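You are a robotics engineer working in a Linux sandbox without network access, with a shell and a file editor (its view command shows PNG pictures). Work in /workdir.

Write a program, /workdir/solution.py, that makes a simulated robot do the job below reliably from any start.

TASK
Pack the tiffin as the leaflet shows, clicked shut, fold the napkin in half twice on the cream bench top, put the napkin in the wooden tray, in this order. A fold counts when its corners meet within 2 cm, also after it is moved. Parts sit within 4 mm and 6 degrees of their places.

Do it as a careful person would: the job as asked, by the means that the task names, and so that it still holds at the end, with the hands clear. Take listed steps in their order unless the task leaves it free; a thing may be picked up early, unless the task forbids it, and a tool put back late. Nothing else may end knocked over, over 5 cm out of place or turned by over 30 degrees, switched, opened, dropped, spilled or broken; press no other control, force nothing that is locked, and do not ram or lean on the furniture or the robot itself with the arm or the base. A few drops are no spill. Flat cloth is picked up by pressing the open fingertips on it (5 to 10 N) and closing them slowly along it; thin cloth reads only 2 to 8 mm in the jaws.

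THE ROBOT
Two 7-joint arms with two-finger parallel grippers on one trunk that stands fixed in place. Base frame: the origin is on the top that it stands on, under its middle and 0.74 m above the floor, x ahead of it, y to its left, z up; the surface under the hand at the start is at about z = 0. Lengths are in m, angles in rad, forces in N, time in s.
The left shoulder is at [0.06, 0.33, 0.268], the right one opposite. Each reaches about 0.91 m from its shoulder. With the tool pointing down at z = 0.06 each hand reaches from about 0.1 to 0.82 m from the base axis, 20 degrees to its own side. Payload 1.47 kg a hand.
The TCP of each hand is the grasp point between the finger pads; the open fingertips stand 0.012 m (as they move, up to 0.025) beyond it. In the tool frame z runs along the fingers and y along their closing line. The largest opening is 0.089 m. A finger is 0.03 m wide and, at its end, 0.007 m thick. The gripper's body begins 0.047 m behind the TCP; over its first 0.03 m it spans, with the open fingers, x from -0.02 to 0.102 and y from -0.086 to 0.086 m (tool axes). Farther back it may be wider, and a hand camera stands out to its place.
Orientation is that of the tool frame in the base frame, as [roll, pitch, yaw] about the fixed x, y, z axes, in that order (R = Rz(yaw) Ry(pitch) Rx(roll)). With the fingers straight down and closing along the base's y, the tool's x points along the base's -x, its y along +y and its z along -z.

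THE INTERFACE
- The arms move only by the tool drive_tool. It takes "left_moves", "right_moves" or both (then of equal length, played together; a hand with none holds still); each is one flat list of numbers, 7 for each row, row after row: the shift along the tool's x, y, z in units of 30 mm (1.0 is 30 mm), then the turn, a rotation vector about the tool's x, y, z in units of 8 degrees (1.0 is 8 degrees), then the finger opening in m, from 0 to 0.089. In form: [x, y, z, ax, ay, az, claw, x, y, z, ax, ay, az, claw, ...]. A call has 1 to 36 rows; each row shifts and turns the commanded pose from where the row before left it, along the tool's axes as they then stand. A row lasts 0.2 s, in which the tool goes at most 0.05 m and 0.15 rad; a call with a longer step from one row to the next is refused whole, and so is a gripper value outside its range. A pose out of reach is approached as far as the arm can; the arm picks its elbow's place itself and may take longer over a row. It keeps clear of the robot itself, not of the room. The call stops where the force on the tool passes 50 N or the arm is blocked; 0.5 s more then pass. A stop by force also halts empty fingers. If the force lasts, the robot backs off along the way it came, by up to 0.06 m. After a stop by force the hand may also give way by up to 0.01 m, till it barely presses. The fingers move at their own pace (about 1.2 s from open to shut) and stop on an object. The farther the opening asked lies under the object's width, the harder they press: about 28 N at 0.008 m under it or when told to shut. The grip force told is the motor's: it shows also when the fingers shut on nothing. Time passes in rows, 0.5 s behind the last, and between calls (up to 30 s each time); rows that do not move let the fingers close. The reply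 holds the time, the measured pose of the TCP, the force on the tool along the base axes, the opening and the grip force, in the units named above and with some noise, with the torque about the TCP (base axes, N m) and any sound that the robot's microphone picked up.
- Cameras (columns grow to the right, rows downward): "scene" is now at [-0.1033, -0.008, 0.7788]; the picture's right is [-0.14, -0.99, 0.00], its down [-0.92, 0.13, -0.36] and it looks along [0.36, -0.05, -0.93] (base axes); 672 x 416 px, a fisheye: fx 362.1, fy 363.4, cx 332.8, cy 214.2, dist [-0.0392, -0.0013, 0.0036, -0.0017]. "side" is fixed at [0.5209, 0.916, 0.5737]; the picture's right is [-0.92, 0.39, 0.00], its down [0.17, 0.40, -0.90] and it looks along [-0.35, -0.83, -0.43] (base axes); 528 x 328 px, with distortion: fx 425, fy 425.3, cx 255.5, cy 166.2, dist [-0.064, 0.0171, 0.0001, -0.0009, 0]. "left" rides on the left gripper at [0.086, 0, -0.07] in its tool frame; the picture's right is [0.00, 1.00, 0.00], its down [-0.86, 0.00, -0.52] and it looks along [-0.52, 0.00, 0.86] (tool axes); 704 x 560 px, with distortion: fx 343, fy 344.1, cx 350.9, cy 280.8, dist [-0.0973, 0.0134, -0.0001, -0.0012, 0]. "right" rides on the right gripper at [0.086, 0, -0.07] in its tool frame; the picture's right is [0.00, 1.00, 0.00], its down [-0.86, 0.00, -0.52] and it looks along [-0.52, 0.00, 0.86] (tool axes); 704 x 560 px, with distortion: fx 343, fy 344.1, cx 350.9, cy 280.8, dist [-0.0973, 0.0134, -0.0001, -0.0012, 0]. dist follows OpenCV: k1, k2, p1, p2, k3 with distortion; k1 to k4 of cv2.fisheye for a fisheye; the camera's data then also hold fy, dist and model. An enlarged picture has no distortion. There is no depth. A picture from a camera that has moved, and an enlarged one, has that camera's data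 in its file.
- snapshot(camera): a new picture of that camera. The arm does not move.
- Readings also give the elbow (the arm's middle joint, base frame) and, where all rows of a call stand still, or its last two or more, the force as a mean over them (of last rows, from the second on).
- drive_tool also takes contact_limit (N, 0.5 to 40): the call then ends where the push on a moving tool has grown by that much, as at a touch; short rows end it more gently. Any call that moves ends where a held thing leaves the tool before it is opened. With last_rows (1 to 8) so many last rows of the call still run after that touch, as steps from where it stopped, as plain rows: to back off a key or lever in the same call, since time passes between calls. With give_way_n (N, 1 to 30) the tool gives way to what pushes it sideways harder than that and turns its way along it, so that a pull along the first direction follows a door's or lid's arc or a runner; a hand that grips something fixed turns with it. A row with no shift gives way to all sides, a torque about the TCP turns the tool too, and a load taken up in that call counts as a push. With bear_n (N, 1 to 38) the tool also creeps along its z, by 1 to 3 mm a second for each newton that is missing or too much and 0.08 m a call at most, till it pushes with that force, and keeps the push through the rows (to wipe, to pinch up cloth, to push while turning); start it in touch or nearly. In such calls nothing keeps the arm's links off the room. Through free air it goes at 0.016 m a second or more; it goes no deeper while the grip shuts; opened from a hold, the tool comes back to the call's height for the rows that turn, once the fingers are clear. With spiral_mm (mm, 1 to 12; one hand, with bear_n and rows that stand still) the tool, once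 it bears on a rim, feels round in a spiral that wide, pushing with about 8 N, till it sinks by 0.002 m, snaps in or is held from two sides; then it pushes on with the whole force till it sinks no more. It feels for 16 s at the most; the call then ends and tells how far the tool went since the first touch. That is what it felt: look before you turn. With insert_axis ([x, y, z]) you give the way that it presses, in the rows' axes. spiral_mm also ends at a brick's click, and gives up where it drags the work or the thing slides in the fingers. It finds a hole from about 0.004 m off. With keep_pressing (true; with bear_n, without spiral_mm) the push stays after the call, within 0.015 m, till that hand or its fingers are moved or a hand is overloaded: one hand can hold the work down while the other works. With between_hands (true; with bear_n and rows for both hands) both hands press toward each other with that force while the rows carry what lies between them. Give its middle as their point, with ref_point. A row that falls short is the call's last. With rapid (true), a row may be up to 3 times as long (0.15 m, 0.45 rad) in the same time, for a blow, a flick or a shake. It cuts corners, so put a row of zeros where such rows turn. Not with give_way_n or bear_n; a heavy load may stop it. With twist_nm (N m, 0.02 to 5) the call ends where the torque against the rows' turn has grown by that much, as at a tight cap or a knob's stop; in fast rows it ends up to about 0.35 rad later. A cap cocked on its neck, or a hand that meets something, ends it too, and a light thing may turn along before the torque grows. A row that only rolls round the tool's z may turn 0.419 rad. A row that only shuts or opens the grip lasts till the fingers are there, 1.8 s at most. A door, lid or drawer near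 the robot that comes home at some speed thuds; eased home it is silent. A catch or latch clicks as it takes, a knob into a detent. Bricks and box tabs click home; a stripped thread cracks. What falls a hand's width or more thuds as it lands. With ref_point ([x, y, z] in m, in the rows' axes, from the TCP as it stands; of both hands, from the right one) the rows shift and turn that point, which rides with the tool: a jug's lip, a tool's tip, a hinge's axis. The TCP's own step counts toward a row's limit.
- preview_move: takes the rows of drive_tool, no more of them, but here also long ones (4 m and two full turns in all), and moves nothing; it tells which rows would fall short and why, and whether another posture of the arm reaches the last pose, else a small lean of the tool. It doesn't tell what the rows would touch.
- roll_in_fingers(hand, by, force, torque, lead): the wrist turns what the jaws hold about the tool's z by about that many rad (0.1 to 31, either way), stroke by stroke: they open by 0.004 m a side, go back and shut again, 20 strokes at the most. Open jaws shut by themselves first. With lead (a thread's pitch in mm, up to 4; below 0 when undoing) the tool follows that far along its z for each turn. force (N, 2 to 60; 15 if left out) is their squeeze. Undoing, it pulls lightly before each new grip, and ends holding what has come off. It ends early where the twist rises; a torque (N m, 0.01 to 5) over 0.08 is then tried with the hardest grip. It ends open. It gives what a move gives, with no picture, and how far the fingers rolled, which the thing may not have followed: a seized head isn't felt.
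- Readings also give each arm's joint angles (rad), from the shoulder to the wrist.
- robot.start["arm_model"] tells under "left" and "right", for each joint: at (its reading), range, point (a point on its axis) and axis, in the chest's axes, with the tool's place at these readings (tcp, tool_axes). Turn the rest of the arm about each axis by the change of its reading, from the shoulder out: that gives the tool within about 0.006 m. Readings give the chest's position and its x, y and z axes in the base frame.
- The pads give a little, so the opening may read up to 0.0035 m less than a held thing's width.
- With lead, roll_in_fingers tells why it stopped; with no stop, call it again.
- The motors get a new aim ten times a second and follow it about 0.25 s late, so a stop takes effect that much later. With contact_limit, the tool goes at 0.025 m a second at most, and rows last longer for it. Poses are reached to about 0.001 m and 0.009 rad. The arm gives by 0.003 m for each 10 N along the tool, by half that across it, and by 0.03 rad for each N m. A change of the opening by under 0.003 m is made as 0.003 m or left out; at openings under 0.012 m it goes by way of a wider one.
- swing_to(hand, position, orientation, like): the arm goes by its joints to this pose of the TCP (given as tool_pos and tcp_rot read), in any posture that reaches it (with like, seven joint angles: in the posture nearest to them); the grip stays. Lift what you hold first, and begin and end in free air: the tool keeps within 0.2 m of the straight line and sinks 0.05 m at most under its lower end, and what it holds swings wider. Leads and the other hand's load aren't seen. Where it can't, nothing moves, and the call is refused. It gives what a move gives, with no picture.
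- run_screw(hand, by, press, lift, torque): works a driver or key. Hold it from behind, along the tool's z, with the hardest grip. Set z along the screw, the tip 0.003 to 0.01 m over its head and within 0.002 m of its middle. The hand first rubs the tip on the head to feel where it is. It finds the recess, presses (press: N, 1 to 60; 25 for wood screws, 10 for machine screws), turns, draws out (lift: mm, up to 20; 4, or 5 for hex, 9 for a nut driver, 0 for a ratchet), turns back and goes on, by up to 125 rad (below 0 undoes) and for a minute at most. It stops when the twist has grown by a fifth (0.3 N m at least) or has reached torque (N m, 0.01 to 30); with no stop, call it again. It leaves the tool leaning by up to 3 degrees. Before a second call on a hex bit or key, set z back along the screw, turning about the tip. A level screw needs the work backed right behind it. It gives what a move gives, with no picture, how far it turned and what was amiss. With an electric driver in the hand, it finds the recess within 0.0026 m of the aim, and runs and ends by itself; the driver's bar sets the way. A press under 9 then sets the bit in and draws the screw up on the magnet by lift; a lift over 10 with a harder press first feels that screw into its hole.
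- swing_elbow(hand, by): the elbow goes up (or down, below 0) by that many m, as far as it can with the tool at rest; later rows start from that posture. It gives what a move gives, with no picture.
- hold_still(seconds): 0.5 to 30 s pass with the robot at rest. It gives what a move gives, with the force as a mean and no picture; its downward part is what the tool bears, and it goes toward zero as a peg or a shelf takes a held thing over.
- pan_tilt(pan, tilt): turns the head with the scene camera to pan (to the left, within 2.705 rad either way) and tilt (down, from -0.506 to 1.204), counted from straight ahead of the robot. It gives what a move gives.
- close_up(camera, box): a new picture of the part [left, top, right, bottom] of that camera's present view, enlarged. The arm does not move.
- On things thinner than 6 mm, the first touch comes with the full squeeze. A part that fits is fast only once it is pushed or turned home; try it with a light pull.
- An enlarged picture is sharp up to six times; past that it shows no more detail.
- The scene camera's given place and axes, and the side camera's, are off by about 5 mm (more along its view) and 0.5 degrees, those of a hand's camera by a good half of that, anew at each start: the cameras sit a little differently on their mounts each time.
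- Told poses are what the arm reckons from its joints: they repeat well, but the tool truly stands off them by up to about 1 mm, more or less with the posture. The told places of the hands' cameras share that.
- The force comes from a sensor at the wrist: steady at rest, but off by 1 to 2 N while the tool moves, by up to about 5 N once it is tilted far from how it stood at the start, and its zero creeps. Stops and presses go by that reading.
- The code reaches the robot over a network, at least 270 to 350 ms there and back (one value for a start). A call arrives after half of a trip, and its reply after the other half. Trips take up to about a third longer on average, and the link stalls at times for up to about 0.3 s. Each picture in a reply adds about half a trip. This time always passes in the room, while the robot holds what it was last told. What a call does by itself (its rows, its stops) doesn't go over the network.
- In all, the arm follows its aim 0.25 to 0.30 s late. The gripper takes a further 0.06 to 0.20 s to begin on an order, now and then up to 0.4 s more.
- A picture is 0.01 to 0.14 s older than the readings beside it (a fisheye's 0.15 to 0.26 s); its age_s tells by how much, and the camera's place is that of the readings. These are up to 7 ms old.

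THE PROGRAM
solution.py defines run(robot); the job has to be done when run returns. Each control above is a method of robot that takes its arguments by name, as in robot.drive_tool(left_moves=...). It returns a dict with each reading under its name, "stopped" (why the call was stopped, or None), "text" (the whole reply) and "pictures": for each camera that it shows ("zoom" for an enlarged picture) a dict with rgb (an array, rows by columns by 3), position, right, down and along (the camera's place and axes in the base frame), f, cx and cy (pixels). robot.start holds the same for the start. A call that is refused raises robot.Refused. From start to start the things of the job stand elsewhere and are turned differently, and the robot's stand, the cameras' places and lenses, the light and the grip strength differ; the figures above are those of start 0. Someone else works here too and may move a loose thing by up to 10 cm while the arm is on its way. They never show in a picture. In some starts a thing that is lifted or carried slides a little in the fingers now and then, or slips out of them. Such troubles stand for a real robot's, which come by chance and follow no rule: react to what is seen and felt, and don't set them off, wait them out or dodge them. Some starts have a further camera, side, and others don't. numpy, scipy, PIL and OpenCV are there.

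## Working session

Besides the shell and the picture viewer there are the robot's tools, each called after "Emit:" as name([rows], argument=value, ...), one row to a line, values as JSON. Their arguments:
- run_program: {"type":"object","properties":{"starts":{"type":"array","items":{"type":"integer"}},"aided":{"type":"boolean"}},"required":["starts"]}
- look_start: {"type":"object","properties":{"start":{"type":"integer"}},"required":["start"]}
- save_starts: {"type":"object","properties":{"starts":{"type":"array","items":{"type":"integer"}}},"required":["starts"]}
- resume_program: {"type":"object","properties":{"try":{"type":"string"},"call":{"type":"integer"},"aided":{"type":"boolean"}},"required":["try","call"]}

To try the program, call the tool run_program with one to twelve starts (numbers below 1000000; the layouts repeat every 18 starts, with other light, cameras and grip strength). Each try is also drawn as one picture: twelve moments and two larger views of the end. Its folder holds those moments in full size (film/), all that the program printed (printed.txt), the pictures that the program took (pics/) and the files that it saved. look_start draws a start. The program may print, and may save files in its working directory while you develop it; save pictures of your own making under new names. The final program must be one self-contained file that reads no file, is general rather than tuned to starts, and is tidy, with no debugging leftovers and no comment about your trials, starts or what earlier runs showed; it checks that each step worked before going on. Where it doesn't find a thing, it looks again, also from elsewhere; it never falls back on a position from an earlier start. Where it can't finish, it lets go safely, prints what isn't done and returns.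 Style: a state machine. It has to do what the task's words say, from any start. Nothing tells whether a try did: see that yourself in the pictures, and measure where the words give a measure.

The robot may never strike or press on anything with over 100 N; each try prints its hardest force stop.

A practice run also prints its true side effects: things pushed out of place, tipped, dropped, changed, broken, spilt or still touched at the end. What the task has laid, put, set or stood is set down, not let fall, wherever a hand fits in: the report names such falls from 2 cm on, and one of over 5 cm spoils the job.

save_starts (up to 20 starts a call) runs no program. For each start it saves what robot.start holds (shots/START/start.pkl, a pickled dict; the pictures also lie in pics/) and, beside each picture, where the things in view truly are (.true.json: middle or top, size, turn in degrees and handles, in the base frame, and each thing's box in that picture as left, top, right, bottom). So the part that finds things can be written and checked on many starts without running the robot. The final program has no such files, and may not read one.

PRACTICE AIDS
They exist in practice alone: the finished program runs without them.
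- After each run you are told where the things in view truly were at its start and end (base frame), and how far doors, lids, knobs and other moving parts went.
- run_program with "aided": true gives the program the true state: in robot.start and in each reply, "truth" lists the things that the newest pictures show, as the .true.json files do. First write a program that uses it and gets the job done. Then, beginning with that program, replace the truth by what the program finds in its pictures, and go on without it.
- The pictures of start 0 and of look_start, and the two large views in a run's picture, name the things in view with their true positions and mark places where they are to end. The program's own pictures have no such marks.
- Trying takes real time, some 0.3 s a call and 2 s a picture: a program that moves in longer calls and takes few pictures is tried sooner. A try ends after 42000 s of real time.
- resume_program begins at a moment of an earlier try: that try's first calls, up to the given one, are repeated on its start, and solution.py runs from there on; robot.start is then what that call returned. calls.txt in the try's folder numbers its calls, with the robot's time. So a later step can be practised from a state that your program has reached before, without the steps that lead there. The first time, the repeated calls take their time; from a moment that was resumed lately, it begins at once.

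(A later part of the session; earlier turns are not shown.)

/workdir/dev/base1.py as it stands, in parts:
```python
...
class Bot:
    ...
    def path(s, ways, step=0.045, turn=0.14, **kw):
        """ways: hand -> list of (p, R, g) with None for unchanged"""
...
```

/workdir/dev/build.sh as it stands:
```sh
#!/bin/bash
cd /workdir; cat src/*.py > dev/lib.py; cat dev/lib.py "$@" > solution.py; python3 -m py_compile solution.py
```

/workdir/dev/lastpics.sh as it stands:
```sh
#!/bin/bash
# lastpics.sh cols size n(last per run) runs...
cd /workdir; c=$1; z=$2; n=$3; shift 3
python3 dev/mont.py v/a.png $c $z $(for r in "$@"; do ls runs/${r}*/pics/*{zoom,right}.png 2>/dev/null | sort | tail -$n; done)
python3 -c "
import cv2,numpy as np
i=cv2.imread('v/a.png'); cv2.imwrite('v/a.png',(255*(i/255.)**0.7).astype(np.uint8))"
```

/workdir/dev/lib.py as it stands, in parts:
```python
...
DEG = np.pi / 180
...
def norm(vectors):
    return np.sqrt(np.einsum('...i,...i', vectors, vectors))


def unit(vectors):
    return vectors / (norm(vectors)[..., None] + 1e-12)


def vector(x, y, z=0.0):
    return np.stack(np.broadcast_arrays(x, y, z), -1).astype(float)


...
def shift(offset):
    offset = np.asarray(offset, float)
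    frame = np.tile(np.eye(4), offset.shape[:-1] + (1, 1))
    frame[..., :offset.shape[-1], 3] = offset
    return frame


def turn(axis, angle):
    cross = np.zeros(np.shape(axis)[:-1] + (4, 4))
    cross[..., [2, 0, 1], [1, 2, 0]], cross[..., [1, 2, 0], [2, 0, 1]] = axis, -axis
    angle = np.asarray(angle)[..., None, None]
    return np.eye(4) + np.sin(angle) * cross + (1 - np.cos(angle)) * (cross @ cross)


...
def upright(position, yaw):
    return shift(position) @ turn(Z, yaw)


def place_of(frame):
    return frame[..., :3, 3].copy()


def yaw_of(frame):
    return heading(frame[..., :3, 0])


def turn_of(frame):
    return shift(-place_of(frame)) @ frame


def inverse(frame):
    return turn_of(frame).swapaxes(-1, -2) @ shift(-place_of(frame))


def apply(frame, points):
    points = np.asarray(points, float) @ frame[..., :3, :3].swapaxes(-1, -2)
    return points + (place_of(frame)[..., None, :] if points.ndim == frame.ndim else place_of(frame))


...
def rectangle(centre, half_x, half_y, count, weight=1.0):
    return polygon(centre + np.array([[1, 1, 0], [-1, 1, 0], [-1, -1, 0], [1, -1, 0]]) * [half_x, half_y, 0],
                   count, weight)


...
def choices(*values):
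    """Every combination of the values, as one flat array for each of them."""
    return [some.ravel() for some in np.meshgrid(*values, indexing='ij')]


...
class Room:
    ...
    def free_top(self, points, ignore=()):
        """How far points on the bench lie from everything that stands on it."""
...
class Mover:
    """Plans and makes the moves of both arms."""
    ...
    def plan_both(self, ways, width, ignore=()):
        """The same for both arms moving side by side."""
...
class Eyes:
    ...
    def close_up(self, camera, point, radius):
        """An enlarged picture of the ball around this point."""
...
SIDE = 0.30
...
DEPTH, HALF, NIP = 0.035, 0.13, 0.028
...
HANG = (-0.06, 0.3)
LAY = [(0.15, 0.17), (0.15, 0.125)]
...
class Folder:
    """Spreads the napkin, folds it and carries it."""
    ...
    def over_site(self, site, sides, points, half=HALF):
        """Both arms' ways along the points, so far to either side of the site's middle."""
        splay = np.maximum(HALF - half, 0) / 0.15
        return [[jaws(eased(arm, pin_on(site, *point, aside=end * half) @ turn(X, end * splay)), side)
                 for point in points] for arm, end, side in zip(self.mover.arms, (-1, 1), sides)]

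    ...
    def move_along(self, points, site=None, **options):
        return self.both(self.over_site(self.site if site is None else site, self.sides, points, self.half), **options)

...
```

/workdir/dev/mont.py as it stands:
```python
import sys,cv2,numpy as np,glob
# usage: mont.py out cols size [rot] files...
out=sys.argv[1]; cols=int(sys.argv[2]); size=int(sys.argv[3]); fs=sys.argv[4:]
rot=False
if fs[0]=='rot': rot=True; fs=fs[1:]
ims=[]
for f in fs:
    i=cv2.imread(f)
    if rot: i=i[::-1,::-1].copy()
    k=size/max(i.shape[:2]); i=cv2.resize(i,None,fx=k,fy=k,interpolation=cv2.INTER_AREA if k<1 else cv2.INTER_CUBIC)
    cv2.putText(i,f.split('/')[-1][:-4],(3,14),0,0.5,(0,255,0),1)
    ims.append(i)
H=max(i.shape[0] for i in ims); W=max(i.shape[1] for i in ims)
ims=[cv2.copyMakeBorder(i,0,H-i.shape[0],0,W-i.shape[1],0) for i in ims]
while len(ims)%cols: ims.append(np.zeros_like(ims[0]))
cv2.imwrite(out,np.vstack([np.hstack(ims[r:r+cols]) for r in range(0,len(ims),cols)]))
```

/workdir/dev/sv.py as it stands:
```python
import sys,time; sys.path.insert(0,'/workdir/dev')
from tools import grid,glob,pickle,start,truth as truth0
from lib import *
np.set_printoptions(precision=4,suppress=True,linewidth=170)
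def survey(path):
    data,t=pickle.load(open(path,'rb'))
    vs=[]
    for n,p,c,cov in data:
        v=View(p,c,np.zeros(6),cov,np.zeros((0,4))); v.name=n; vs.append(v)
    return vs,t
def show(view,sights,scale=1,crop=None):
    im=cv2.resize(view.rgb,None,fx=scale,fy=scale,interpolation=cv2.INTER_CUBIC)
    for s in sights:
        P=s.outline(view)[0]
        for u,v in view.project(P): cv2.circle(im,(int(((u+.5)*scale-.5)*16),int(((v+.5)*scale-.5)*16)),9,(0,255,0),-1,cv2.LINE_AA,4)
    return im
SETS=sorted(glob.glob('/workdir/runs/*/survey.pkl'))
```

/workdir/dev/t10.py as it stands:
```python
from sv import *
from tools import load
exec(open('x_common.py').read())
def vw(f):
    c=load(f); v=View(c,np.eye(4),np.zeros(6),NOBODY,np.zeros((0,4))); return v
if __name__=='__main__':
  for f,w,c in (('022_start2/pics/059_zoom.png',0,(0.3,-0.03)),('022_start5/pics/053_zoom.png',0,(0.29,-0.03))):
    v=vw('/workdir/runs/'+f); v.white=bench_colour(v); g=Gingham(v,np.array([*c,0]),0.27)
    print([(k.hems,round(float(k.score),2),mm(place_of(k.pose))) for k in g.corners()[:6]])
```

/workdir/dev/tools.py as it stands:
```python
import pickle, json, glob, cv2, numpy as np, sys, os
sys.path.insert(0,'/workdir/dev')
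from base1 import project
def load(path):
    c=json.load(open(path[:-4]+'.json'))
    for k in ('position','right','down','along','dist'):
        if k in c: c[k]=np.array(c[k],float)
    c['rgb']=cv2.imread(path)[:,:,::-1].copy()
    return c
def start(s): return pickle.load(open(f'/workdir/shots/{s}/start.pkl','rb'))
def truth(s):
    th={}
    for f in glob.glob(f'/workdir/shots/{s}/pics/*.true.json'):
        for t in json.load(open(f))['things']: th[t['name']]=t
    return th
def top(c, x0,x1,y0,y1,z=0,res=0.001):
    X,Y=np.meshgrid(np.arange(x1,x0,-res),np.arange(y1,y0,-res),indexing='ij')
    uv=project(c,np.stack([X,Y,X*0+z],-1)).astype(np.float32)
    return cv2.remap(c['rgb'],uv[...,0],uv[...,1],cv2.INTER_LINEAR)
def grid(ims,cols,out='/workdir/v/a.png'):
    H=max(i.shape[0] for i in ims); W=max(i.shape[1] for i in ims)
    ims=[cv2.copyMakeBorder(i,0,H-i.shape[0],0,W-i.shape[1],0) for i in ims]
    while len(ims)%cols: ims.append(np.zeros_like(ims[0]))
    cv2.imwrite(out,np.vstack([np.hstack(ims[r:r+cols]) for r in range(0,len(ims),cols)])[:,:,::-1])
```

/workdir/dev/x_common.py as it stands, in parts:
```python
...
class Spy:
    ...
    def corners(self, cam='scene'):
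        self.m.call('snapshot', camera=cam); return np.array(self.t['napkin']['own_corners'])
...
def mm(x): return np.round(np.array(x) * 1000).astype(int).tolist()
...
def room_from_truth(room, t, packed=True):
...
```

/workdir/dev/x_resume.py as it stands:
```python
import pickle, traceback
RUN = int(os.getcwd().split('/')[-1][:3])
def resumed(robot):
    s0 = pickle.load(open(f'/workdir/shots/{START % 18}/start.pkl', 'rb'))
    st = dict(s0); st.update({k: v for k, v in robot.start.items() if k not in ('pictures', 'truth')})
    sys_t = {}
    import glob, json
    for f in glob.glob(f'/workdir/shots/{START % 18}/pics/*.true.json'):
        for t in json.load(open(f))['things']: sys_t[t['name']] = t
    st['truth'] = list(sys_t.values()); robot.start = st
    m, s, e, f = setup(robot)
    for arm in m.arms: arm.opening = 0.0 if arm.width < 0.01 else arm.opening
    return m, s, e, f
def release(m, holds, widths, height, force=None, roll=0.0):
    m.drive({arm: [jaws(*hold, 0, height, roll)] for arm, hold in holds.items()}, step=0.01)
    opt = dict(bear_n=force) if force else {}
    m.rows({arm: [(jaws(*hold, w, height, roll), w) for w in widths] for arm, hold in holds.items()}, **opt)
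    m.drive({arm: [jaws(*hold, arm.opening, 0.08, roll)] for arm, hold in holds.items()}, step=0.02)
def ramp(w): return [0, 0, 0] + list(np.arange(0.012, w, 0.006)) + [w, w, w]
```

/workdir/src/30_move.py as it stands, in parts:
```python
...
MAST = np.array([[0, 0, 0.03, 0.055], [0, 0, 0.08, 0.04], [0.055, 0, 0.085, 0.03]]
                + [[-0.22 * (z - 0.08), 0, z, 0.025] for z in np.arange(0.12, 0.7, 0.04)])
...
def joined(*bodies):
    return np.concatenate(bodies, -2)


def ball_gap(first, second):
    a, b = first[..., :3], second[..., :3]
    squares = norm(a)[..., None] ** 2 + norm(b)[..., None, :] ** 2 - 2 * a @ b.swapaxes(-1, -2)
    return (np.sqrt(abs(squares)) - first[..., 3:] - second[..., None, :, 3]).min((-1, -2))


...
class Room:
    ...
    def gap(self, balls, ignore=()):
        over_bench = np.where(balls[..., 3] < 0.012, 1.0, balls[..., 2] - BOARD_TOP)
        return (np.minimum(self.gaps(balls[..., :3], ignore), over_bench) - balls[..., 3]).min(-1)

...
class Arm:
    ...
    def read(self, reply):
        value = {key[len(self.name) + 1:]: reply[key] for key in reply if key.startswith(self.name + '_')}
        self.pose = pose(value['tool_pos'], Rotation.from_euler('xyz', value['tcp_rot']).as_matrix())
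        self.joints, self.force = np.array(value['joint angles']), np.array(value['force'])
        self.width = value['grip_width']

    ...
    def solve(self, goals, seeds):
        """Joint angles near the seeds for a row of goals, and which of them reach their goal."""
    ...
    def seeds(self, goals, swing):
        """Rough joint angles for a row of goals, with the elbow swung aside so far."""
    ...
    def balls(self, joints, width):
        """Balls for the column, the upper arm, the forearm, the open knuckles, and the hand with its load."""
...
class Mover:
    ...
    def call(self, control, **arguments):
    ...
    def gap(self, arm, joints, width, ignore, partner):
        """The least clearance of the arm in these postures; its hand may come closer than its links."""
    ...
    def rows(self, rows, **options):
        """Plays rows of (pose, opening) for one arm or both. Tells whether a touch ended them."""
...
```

```bash
cd /workdir && cat > /tmp/q.py <<'EOF'
import sys; sys.path.insert(0,'/workdir/dev')
from tools import *
ims=[]
for f in ['040_start17/pics/100_zoom.png','040_start17/pics/101_zoom.png','041_start17/pics/119_left.png','041_start17/pics/120_right.png']:
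    c=load('/workdir/runs/'+f); im=top(c,0.08,0.48,-0.05,0.2,res=0.0008)
    for y in (0.127,0.077,0.027): u=int((0.2-y)/0.0008); cv2.line(im,(u,0),(u,500),(0,255,0),1)
    ims.append(im)
grid(ims,4)
EOF
python3 /tmp/q.py
```

```text
(no output)
```

View /workdir/v/a.png

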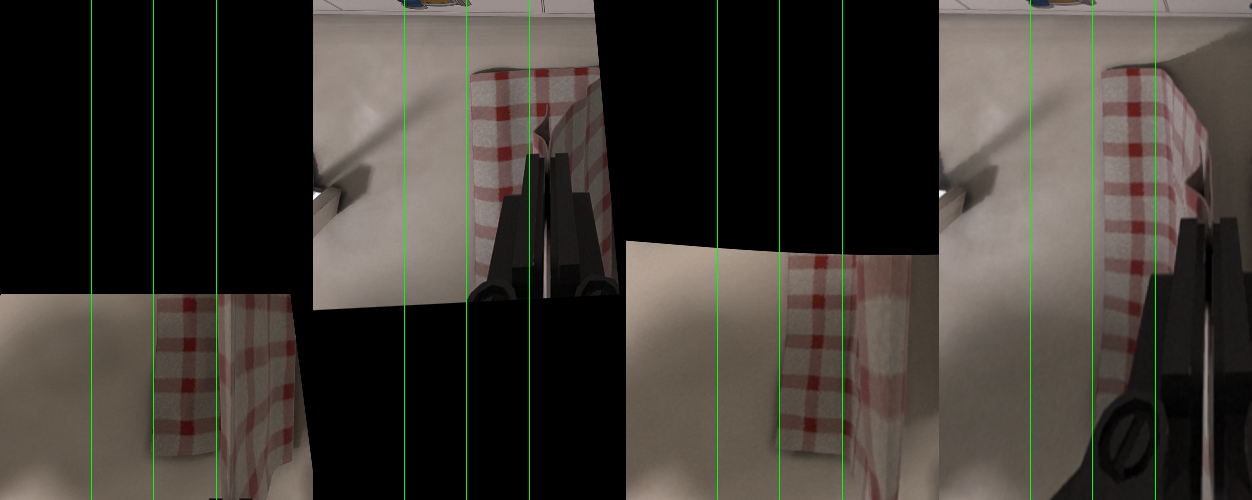

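```bash
cd /workdir && cat > dev/e_tuck.py <<'EOF'
def run(robot):
  m, s, e, f = resumed(robot)
  try:
    f.site, f.sides, f.half = upright((0.275, 0.127), -90 * DEG), (-1, -1), 0.128
    def show(tag, pic=True):
        c = apply(inverse(f.site), s.corners('side')); print(tag, str(mm(c)).replace(' ', ''))
        if pic:
            for a in ('left', 'right'): e.close_up(a, apply(f.site, (0.07, 0.15 if a == 'right' else -0.15, 0.08)), 0.06)
    def shake(points):
        W = f.over_site(f.site, f.sides, points, f.half)
        m.rows({arm: [(g, 0) for g in w] for arm, w in zip(m.arms, W)}, rapid=True); m.call('hold_still', seconds=2)
    P = (0.07, 0.33)
    f.move_along([P], step=0.03); show('hang')
    m.call('hold_still', seconds=15); show('wait', False)
    shake([(0.07, 0.40), (0.07, 0.33), (0.07, 0.40), (0.07, 0.33), (0.07, 0.40), P, P]); show('vert')
    shake([(0.03, 0.33), (0.11, 0.33), (0.03, 0.33), (0.11, 0.33), (0.03, 0.33), (0.11, 0.33), P, P]); show('horiz')
    shake([(0.03, 0.33), (0.03, 0.33), (0.11, 0.33), (0.11, 0.33), (0.03, 0.33), (0.03, 0.33), (0.11, 0.33), (0.11, 0.33), P, P]); show('slow')
  except Exception: traceback.print_exc()
EOF
dev/build.sh dev/x_common.py dev/x_resume.py dev/e_tuck.py
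```

```text
(no output)
```

Emit:
resume_program(try="runs/040_start17", call=72, aided=true)

```text
start 17: the program ran to its end; ended at 240 s after 21 calls; force stops 0; side effects: napkin is still touched; picture: runs/043_start17/film.png
truly, at the start (base frame, m): tiffin carrier middle [0.309, 0.25, 0.077], turned -102.0 degrees; yellow tin middle [0.417, 0.585, 0.029], turned -90.0 degrees; green tin middle [0.417, 0.465, 0.029], turned -90.0 degrees; red tin middle [0.307, 0.613, 0.029], turned 103.0 degrees; pickle pot middle [0.21, 0.622, 0.022], turned -90.0 degrees; steel cover middle [0.307, 0.505, 0.022], turned -91.0 degrees; tiffin spoon middle [0.159, 0.62, 0.066], turned -90.0 degrees; salt pot middle [0.206, 0.509, 0.027], turned -4.0 degrees; pickle lid middle [0.295, 0.403, 0.016], turned 152.0 degrees; carrying handle middle [0.098, 0.454, 0.012], turned -44.0 degrees; salt lid middle [0.21, 0.427, 0.016], turned 90.0 degrees; napkin middle [0.306, 0.07, 0.015], its own corners [[0.288, 0.019, 0.001], [0.206, 0.072, 0.03], [0.262, 0.203, 0.031], [0.458, 0.036, 0.003]], 39% lying open; cream bench top top [0.282, 0.175, 0.0], turned 90.0 degrees; napkin tray top [0.264, -0.183, 0.005], turned -85.0 degrees; leaflet middle [0.555, 0.062, 0.133], turned -91.0 degrees; wooden tray middle [0.264, -0.183, 0.011], turned -85.0 degrees
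truly, at the end (base frame, m): tiffin carrier middle [0.309, 0.25, 0.077], turned -102.0 degrees; yellow tin middle [0.417, 0.585, 0.029], turned -90.0 degrees; green tin middle [0.417, 0.465, 0.029], turned -90.0 degrees; red tin middle [0.307, 0.613, 0.029], turned 103.0 degrees; pickle pot middle [0.21, 0.622, 0.022], turned -90.0 degrees; steel cover middle [0.307, 0.505, 0.022], turned -91.0 degrees; tiffin spoon middle [0.159, 0.62, 0.066], turned -90.0 degrees; salt pot middle [0.206, 0.509, 0.027], turned -4.0 degrees; pickle lid middle [0.295, 0.403, 0.016], turned 152.0 degrees; carrying handle middle [0.098, 0.454, 0.012], turned -44.0 degrees; salt lid middle [0.21, 0.427, 0.016], turned 90.0 degrees; napkin middle [0.272, 0.056, 0.226], its own corners [[0.425, 0.065, 0.299], [0.122, 0.055, 0.295], [0.119, 0.04, 0.089], [0.421, 0.052, 0.092]], 9% lying open; cream bench top top [0.282, 0.175, 0.0], turned 90.0 degrees; napkin tray top [0.264, -0.183, 0.005], turned -85.0 degrees; leaflet middle [0.562, 0.062, 0.133], turned -91.0 degrees; wooden tray middle [0.264, -0.183, 0.011], turned -85.0 degrees
hang [[65,150,300],[71,-152,297],[89,-156,93],[78,143,93]]
wait [[65,150,300],[71,-152,296],[88,-156,93],[74,143,92]]
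vert [[64,150,298],[71,-153,296],[87,-157,91],[85,141,91]]
horiz [[62,150,298],[71,-153,296],[86,-157,90],[74,145,91]]
slow [[62,150,299],[72,-153,295],[87,-156,90],[76,146,92]]
```

```bash
cd /workdir && dev/lastpics.sh 4 330 8 043
```

```text
(no output)
```

View /workdir/v/a.png

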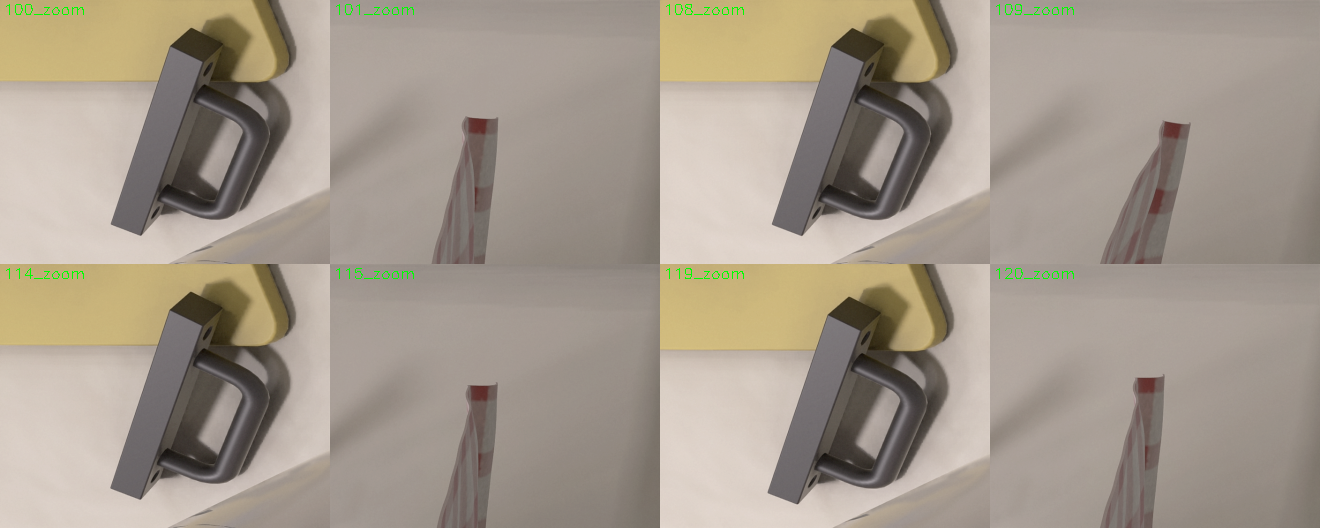

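```bash
cd /workdir && cat > dev/e_tuck.py <<'EOF'
def run(robot):
  m, s, e, f = resumed(robot)
  try:
    f.site, f.sides, f.half = upright((0.275, 0.127), -90 * DEG), (-1, -1), 0.126
    def show(tag):
        c = apply(inverse(f.site), s.corners('side')); print(tag, str(mm(c[2:] - [0, 0, m.left.aim[2, 3]])).replace(' ', ''), end='; ')
        m.call('close_up', camera='right', box=[250, 60, 450, 260])
    def shake(points):
        W = f.over_site(f.site, f.sides, points, f.half)
        m.rows({arm: [(g, 0) for g in w] for arm, w in zip(m.arms, W)}, rapid=True); m.call('hold_still', seconds=2)
    if RUN == 44:
        P = (0.12, 0.42)
        f.move_along([(0.07, 0.33), P], step=0.03); show('hang')
        shake([(0.05, 0.42), (0.19, 0.42)] * 7 + [P, P]); show('horiz')
        shake([(0.05, 0.42), (0.05, 0.42), (0.19, 0.42), (0.19, 0.42)] * 3 + [P, P]); show('slow')
        shake([(0.12, 0.5), (0.12, 0.36)] * 5 + [P, P]); show('vert')
    else:
        P = (0.07, 0.33)
        f.move_along([P], step=0.03); show('hang')
        f.move_along([(0.05, 0.27), (0.15, 0.22), (0.26, 0.2), (0.32, 0.22), (0.32, 0.33)], step=0.015); m.call('hold_still', seconds=2); show('rim')
        f.move_along([HANG], step=0.03); f.move_along([HANG, *LAY], step=0.015); show('laid')
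  except Exception: traceback.print_exc()
EOF
dev/build.sh dev/x_common.py dev/x_resume.py dev/e_tuck.py
```

```text
(no output)
```

Emit:
resume_program(try="runs/040_start17", call=72, aided=true)

```text
start 17: the program ran to its end; ended at 229 s after 15 calls; force stops 0; side effects: napkin is still touched; picture: runs/044_start17/film.png
truly, at the start (base frame, m): tiffin carrier middle [0.309, 0.25, 0.077], turned -102.0 degrees; yellow tin middle [0.417, 0.585, 0.029], turned -90.0 degrees; green tin middle [0.417, 0.465, 0.029], turned -90.0 degrees; red tin middle [0.307, 0.613, 0.029], turned 103.0 degrees; pickle pot middle [0.21, 0.622, 0.022], turned -90.0 degrees; steel cover middle [0.307, 0.505, 0.022], turned -91.0 degrees; tiffin spoon middle [0.159, 0.62, 0.066], turned -90.0 degrees; salt pot middle [0.206, 0.509, 0.027], turned -4.0 degrees; pickle lid middle [0.295, 0.403, 0.016], turned 152.0 degrees; carrying handle middle [0.098, 0.454, 0.012], turned -44.0 degrees; salt lid middle [0.21, 0.427, 0.016], turned 90.0 degrees; napkin middle [0.306, 0.07, 0.015], its own corners [[0.288, 0.019, 0.001], [0.206, 0.072, 0.03], [0.262, 0.203, 0.031], [0.458, 0.036, 0.003]], 39% lying open; cream bench top top [0.282, 0.175, 0.0], turned 90.0 degrees; napkin tray top [0.264, -0.183, 0.005], turned -85.0 degrees; leaflet middle [0.555, 0.062, 0.133], turned -91.0 degrees; wooden tray middle [0.264, -0.183, 0.011], turned -85.0 degrees
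truly, at the end (base frame, m): tiffin carrier middle [0.309, 0.25, 0.077], turned -102.0 degrees; yellow tin middle [0.417, 0.585, 0.029], turned -90.0 degrees; green tin middle [0.417, 0.465, 0.029], turned -90.0 degrees; red tin middle [0.307, 0.613, 0.029], turned 103.0 degrees; pickle pot middle [0.21, 0.622, 0.022], turned -90.0 degrees; steel cover middle [0.307, 0.505, 0.022], turned -91.0 degrees; tiffin spoon middle [0.159, 0.62, 0.066], turned -90.0 degrees; salt pot middle [0.206, 0.509, 0.027], turned -4.0 degrees; pickle lid middle [0.295, 0.403, 0.016], turned 152.0 degrees; carrying handle middle [0.098, 0.454, 0.012], turned -44.0 degrees; salt lid middle [0.21, 0.427, 0.016], turned 90.0 degrees; napkin middle [0.272, 0.006, 0.316], its own corners [[0.425, 0.015, 0.387], [0.124, 0.01, 0.385], [0.117, 0.009, 0.178], [0.422, 0.003, 0.18]], 9% lying open; cream bench top top [0.282, 0.175, 0.0], turned 90.0 degrees; napkin tray top [0.264, -0.183, 0.005], turned -85.0 degrees; leaflet middle [0.562, 0.062, 0.133], turned -91.0 degrees
hang [[127,-156,-262],[126,139,-262]]; horiz [[139,-157,-265],[132,146,-264]]; slow [[113,-158,-266],[124,146,-265]]; vert [[118,-158,-267],[124,147,-265]];
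```

Emit:
resume_program(try="runs/040_start17", call=72, aided=true)

```text
start 17: the program ran to its end; ended at 208 s after 4 calls; force stops 0; side effects: napkin is still touched; picture: runs/045_start17/film.png
truly, at the start (base frame, m): tiffin carrier middle [0.309, 0.25, 0.077], turned -102.0 degrees; yellow tin middle [0.417, 0.585, 0.029], turned -90.0 degrees; green tin middle [0.417, 0.465, 0.029], turned -90.0 degrees; red tin middle [0.307, 0.613, 0.029], turned 103.0 degrees; pickle pot middle [0.21, 0.622, 0.022], turned -90.0 degrees; steel cover middle [0.307, 0.505, 0.022], turned -91.0 degrees; tiffin spoon middle [0.159, 0.62, 0.066], turned -90.0 degrees; salt pot middle [0.206, 0.509, 0.027], turned -4.0 degrees; pickle lid middle [0.295, 0.403, 0.016], turned 152.0 degrees; carrying handle middle [0.098, 0.454, 0.012], turned -44.0 degrees; salt lid middle [0.21, 0.427, 0.016], turned 90.0 degrees; napkin middle [0.306, 0.07, 0.015], its own corners [[0.288, 0.019, 0.001], [0.206, 0.072, 0.03], [0.262, 0.203, 0.031], [0.458, 0.036, 0.003]], 39% lying open; cream bench top top [0.282, 0.175, 0.0], turned 90.0 degrees; napkin tray top [0.264, -0.183, 0.005], turned -85.0 degrees; leaflet middle [0.555, 0.062, 0.133], turned -91.0 degrees; wooden tray middle [0.264, -0.183, 0.011], turned -85.0 degrees
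truly, at the end (base frame, m): tiffin carrier middle [0.309, 0.25, 0.077], turned -102.0 degrees; yellow tin middle [0.417, 0.585, 0.029], turned -90.0 degrees; green tin middle [0.417, 0.465, 0.029], turned -90.0 degrees; red tin middle [0.307, 0.613, 0.029], turned 103.0 degrees; pickle pot middle [0.21, 0.622, 0.022], turned -90.0 degrees; steel cover middle [0.307, 0.505, 0.022], turned -91.0 degrees; tiffin spoon middle [0.159, 0.62, 0.066], turned -90.0 degrees; salt pot middle [0.206, 0.509, 0.027], turned -4.0 degrees; pickle lid middle [0.295, 0.403, 0.016], turned 152.0 degrees; carrying handle middle [0.098, 0.454, 0.012], turned -44.0 degrees; salt lid middle [0.21, 0.427, 0.016], turned 90.0 degrees; napkin middle [0.273, -0.189, 0.151], its own corners [[0.421, -0.193, 0.226], [0.126, -0.196, 0.214], [0.127, -0.2, 0.014], [0.421, -0.194, 0.023]], 11% lying open; cream bench top top [0.282, 0.175, 0.0], turned 90.0 degrees; napkin tray top [0.264, -0.183, 0.005], turned -85.0 degrees; wooden tray middle [0.264, -0.183, 0.011], turned -85.0 degrees; leaflet middle [0.562, 0.062, 0.133], turned -91.0 degrees
hang [[81,-155,-262],[74,143,-262]]; Traceback (most recent call last):
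  File "solution.py", line 1348, in run
    f.move_along([(0.05, 0.27), (0.15, 0.22), (0.26, 0.2), (0.32, 0.22), (0.32, 0.33)], step=0.015); m.call('hold_still', seconds=2); show('rim')
    ~~~~~~~~~~~~^^^^^^^^^^^^^^^^^^^^^^^^^^^^^^^^^^^^^^^^^^^^^^^^^^^^^^^^^^^^^^^^^^^^^^^^^^^^^^^^^^^
  File "solution.py", line 1132, in move_along
    return self.both(self.over_site(self.site if site is None else site, self.sides, points, self.half), **options)
           ~~~~~~~~~^^^^^^^^^^^^^^^^^^^^^^^^^^^^^^^^^^^^^^^^^^^^^^^^^^^^^^^^^^^^^^^^^^^^^^^^^^^^^^^^^^^^^^^^^^^^^^^
  File "solution.py", line 1100, in both
    return self.mover.drive(dict(zip(self.mover.arms, ways)), **options)
           ~~~~~~~~~~~~~~~~^^^^^^^^^^^^^^^^^^^^^^^^^^^^^^^^^^^^^^^^^^^^^
  File "solution.py", line 726, in drive
    return self.rows({arm: [(goal, arm.opening) for goal in way[1:]] for arm, way in zip(ways, fine)}, **options)
           ~~~~~~~~~^^^^^^^^^^^^^^^^^^^^^^^^^^^^^^^^^^^^^^^^^^^^^^^^^^^^^^^^^^^^^^^^^^^^^^^^^^^^^^^^^^^^^^^^^^^^^
  File "solution.py", line 711, in rows
    return self.judge(stopped, missed and 'bear_n' not in options, touch='contact_limit' in options)
           ~~~~~~~~~~^^^^^^^^^^^^^^^^^^^^^^^^^^^^^^^^^^^^^^^^^^^^^^^^^^^^^^^^^^^^^^^^^^^^^^^^^^^^^^^
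  File "solution.py", line 720, in judge
    raise Setback(f'a move fell short ({stopped or "out of reach"})')
<run_path>.Setback: a move fell short (stopped in row 30 (right hand): the arm was blocked (forearm on something outside); the commanded pose is now the measured one)
```

```bash
cd /workdir && dev/lastpics.sh 4 300 4 044 045
```

```text
(no output)
```

View /workdir/v/a.png

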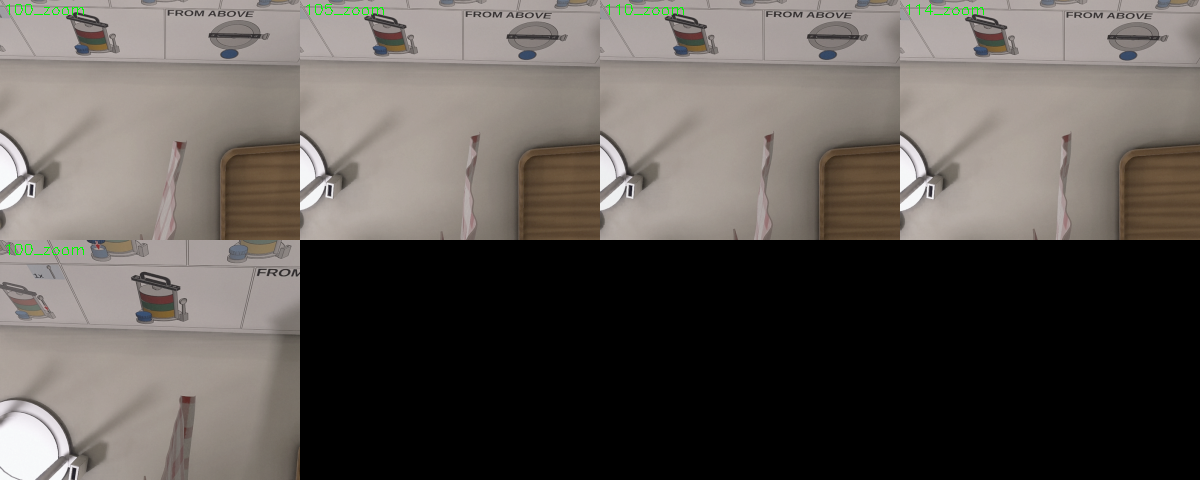

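```bash
cd /workdir
cd dev && cat > t15.py <<'EOF'
from t10 import *
import lib; lib.mm=mm
class Rb: pass
def eased2(tilts):
  def eased(arm, pin):
    pin = pin @ turn(X, tilts[arm.name == 'right'])
    point = place_of(pin)
    outward = (point - arm.shoulder) * [1, 1, 0]
    lean = np.clip(3 * (norm(outward) - 0.45), 0, 0.6) * np.clip(point[..., 2] / 0.04 - 0.25, 0, 1)
    return shift(point) @ turn(np.cross(unit(outward), Z), lean) @ turn_of(pin)
  return eased
for s in map(int,sys.argv[1:]):
  t=truth0(s); t.setdefault('yellow chopping board',{'centre':[0.35,t['cream bench top']['top'][1]+0.35],'yaw':-90})
  rb=Rb(); rb.start=start(s); m=Mover(rb); C=room_from_truth(m.room,t); f=Folder(m,None)
  outline = np.vstack([rectangle(0.075 * X, half, SIDE / 2, 7)[:, :3] for half in (0.08, 0.025)])
  x, y, yaw = choices(np.arange(0.24, 0.48, 0.015), m.room.tray[1, 3] + np.arange(0.15, 0.5, 0.015), np.arange(-150, -50, 10) * DEG)
  sites = upright(vector(x, y), yaw); room = m.room.free_top(apply(sites, outline)).min(1); sites, room = sites[room > 0], room[room > 0]
  print(s, len(sites), 'leaflet', mm(m.room.leaflet[:2,3]))
  for k in ((0,0),(0.2,0.2),(0.2,0),(0.35,0.35),(0.35,0.15)):
    lib.eased = eased2(k); out=[]
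    for sides in ((-1,-1),(1,1),(1,-1),(-1,1)):
      gaps = m.plan_both(f.over_site(sites, sides, [HANG, *LAY, (0.13, 0.04), (0.06,0.07), (DEPTH, 0.005), (DEPTH - 0.015, 0)]), NIP)[0]
      me = np.where(gaps > 0, np.minimum(gaps, 0.02) + np.minimum(room, 0.02), -1); i = me.argmax()
      if gaps[i]>0: out.append(f'{sides} n={(gaps > 0).sum()} {mm(sites[i][:2, 3])} {round(yaw_of(sites[i]) / DEG)} gap {mm(gaps[i])} room {mm(room[i])}')
    print('  ',k,*out,sep=' | ')
EOF
(python3 t15.py 0 > /tmp/a0 & python3 t15.py 6 > /tmp/a6; wait); cat /tmp/a0 /tmp/a6
```

```text
0 264 leaflet [493, -270]
   | (0, 0) | (-1, -1) n=6 [315, -165] -90 gap 2 room 11 | (1, 1) n=2 [345, -165] -130 gap 5 room 2 | (1, -1) n=2 [345, -165] -130 gap 5 room 2 | (-1, 1) n=3 [345, -165] -100 gap 7 room 4
   | (0.2, 0.2) | (-1, -1) n=3 [285, -105] -140 gap 13 room 2 | (1, 1) n=1 [315, -135] -130 gap 1 room 1 | (1, -1) n=1 [315, -135] -130 gap 1 room 1 | (-1, 1) n=3 [285, -105] -140 gap 13 room 2
   | (0.2, 0) | (-1, -1) n=1 [315, -135] -130 gap 4 room 1 | (1, 1) n=1 [315, -135] -130 gap 5 room 1 | (1, -1) n=1 [315, -135] -130 gap 5 room 1 | (-1, 1) n=1 [315, -135] -130 gap 4 room 1
   | (0.35, 0.35) | (-1, -1) n=3 [255, -75] -140 gap 10 room 3 | (-1, 1) n=3 [255, -75] -140 gap 10 room 3
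   | (0.35, 0.15) | (-1, -1) n=1 [285, -105] -140 gap 0 room 2 | (-1, 1) n=3 [360, -225] -120 gap 1 room 2
6 349 leaflet [481, -260]
   | (0, 0) | (-1, -1) n=1 [300, -176] -80 gap 2 room 5
   | (0.2, 0.2) | (-1, -1) n=1 [270, -176] -80 gap 1 room 6
   | (0.2, 0)
   | (0.35, 0.35) | (-1, -1) n=3 [255, -176] -80 gap 2 room 4 | (-1, 1) n=1 [390, -296] -150 gap 1 room 4
   | (0.35, 0.15) | (-1, -1) n=1 [270, -296] -70 gap 1 room 9
```

```bash
cd /workdir/dev && cat > t16.py <<'EOF'
import sys; args=sys.argv[1:]; sys.argv=sys.argv[:1]
exec(open('t15.py').read())
s=int(args[0])
t=truth0(s); t.setdefault('yellow chopping board',{'centre':[0.35,t['cream bench top']['top'][1]+0.35],'yaw':-90})
rb=Rb(); rb.start=start(s); m=Mover(rb); C=room_from_truth(m.room,t); f=Folder(m,None)
def terms(arm,j,pj):
    column, upper, fore, kn, hand = arm.balls(j, NIP); links=joined(upper,fore); wide=joined(kn,hand)
    d=dict(hand=m.room.gap(hand),links=m.room.gap(links)-0.01,own=ball_gap(wide,joined(column,upper))-0.02,mast=ball_gap(wide,MAST)-0.012,lmast=ball_gap(links,MAST)-0.015,fore=ball_gap(fore,column)+0.01)
    if arm is m.left:
        P=m.right.balls(pj,NIP)
        for a,A in (('h',wide),('l',links)):
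            for b,B in (('Col',P[0]),('Up',P[1]),('Fore',P[2]),('Hand',joined(P[3],P[4]))): d[a+b]=ball_gap(A,B)-0.02
    k=min(d,key=d.get); return d[k],arm.name[0].upper()+k
for x,y,yaw in eval(args[1]):
  site=upright((x,y),yaw*DEG); print(x,y,yaw)
  for tilts,sides in eval(args[2]):
    lib.eased=eased2(tilts)
    pts=[HANG,*LAY,(0.13,0.04),(0.06,0.07),(DEPTH,0.005),(DEPTH-0.015,0)]; W=f.over_site(site,sides,pts); out=[]
    for gl,gr in zip(*W):
        best=(-9,'IK')
        for sl,sr in product((0,1,-1),(0,1,-1,1.8,-1.8)):
            (jl,okl),(jr,okr)=[a.solve(g[None],a.seeds(g[None],sw)) for a,g,sw in zip(m.arms,(gl,gr),(sl,sr))]
            if okl[0] and okr[0]: best=max(best,(*min(terms(m.left,jl[0],jr[0]),terms(m.right,jr[0],jl[0])),f'{sl},{sr}'))
        out.append(f'{best[1]}{mm(best[0])}({best[-1]})')
    print('  ',tilts,sides,*out)
EOF
python3 t16.py 0 "[(0.32,-0.2,-90),(0.33,-0.2,-110)]" "[((0,0),(-1,-1)),((0.3,0.3),(-1,1)),((0.3,0.3),(1,1)),((0.2,0),(-1,-1)),((-0.3,-0.3),(-1,-1))]"
```

```text
0.32 -0.2 -90
   (0, 0) (-1, -1) LhFore47(-1,-1.8) LhCol-2(-1,-1) LhCol-2(0,-1) LhCol4(0,-1.8) LhCol41(0,-1.8) Rhand5(1,-1.8) Rhand4(1,0)
   (0.3, 0.3) (-1, 1) LhFore27(-1,1.8) IK-9000(IK) LhCol23(0,-1.8) LhCol-4(1,1.8) LhCol21(1,1) LlUp17(1,1) Rhand18(0,0)
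   (0.3, 0.3) (1, 1) LhFore27(-1,1.8) IK-9000(IK) LhCol-14(0,-1.8) LhCol-9(1,1.8) LhCol14(1,1.8) LlUp17(1,1) Rhand18(0,0)
   (0.2, 0) (-1, -1) LhFore6(1,-1.8) LhCol22(0,-1) LhCol21(1,-1) Rhand19(1,-1.8) Rhand42(1,-1.8) LhFore-5(-1,-1) LhFore-1(1,1.8)
   (-0.3, -0.3) (-1, -1) LhFore53(-1,-1.8) LhCol-32(-1,-1.8) LhCol-31(0,-1.8) LhCol-28(1,-1.8) LhCol17(1,-1.8) LhCol-14(1,1.8) LhCol-1(-1,1.8)
0.33 -0.2 -110
   (0, 0) (-1, -1) LhFore61(-1,-1.8) LhCol-20(-1,-1) LhCol-20(0,-1.8) LhCol-10(0,-1) LhCol38(-1,-1.8) Rhand12(1,-1.8) Rhand6(1,-1.8)
   (0.3, 0.3) (-1, 1) LhFore33(1,1.8) LhCol-1(1,-1) LhCol-14(0,-1.8) LhCol-13(1,1.8) LhHand51(-1,-1) Rhand27(0,0) Rhand21(0,0)
   (0.3, 0.3) (1, 1) LhFore33(1,1.8) LhCol-13(1,-1) LhCol-14(0,-1.8) LhCol-13(1,1.8) LhCol52(1,-1) Rhand27(0,0) Rhand21(0,0)
   (0.2, 0) (-1, -1) LhFore19(1,-1.8) LhCol-6(0,-1) LhCol-14(0,-1.8) LhCol4(1,0) LhCol47(1,-1) LhFore10(1,1.8) Rhand6(1,1.8)
   (-0.3, -0.3) (-1, -1) LhHand62(-1,-1.8) LhCol-39(0,-1.8) LhCol-39(-1,-1.8) LhCol-31(0,-1.8) LhCol28(0,-1.8) LhCol34(1,-1.8) Rhand30(1,-1.8)
```

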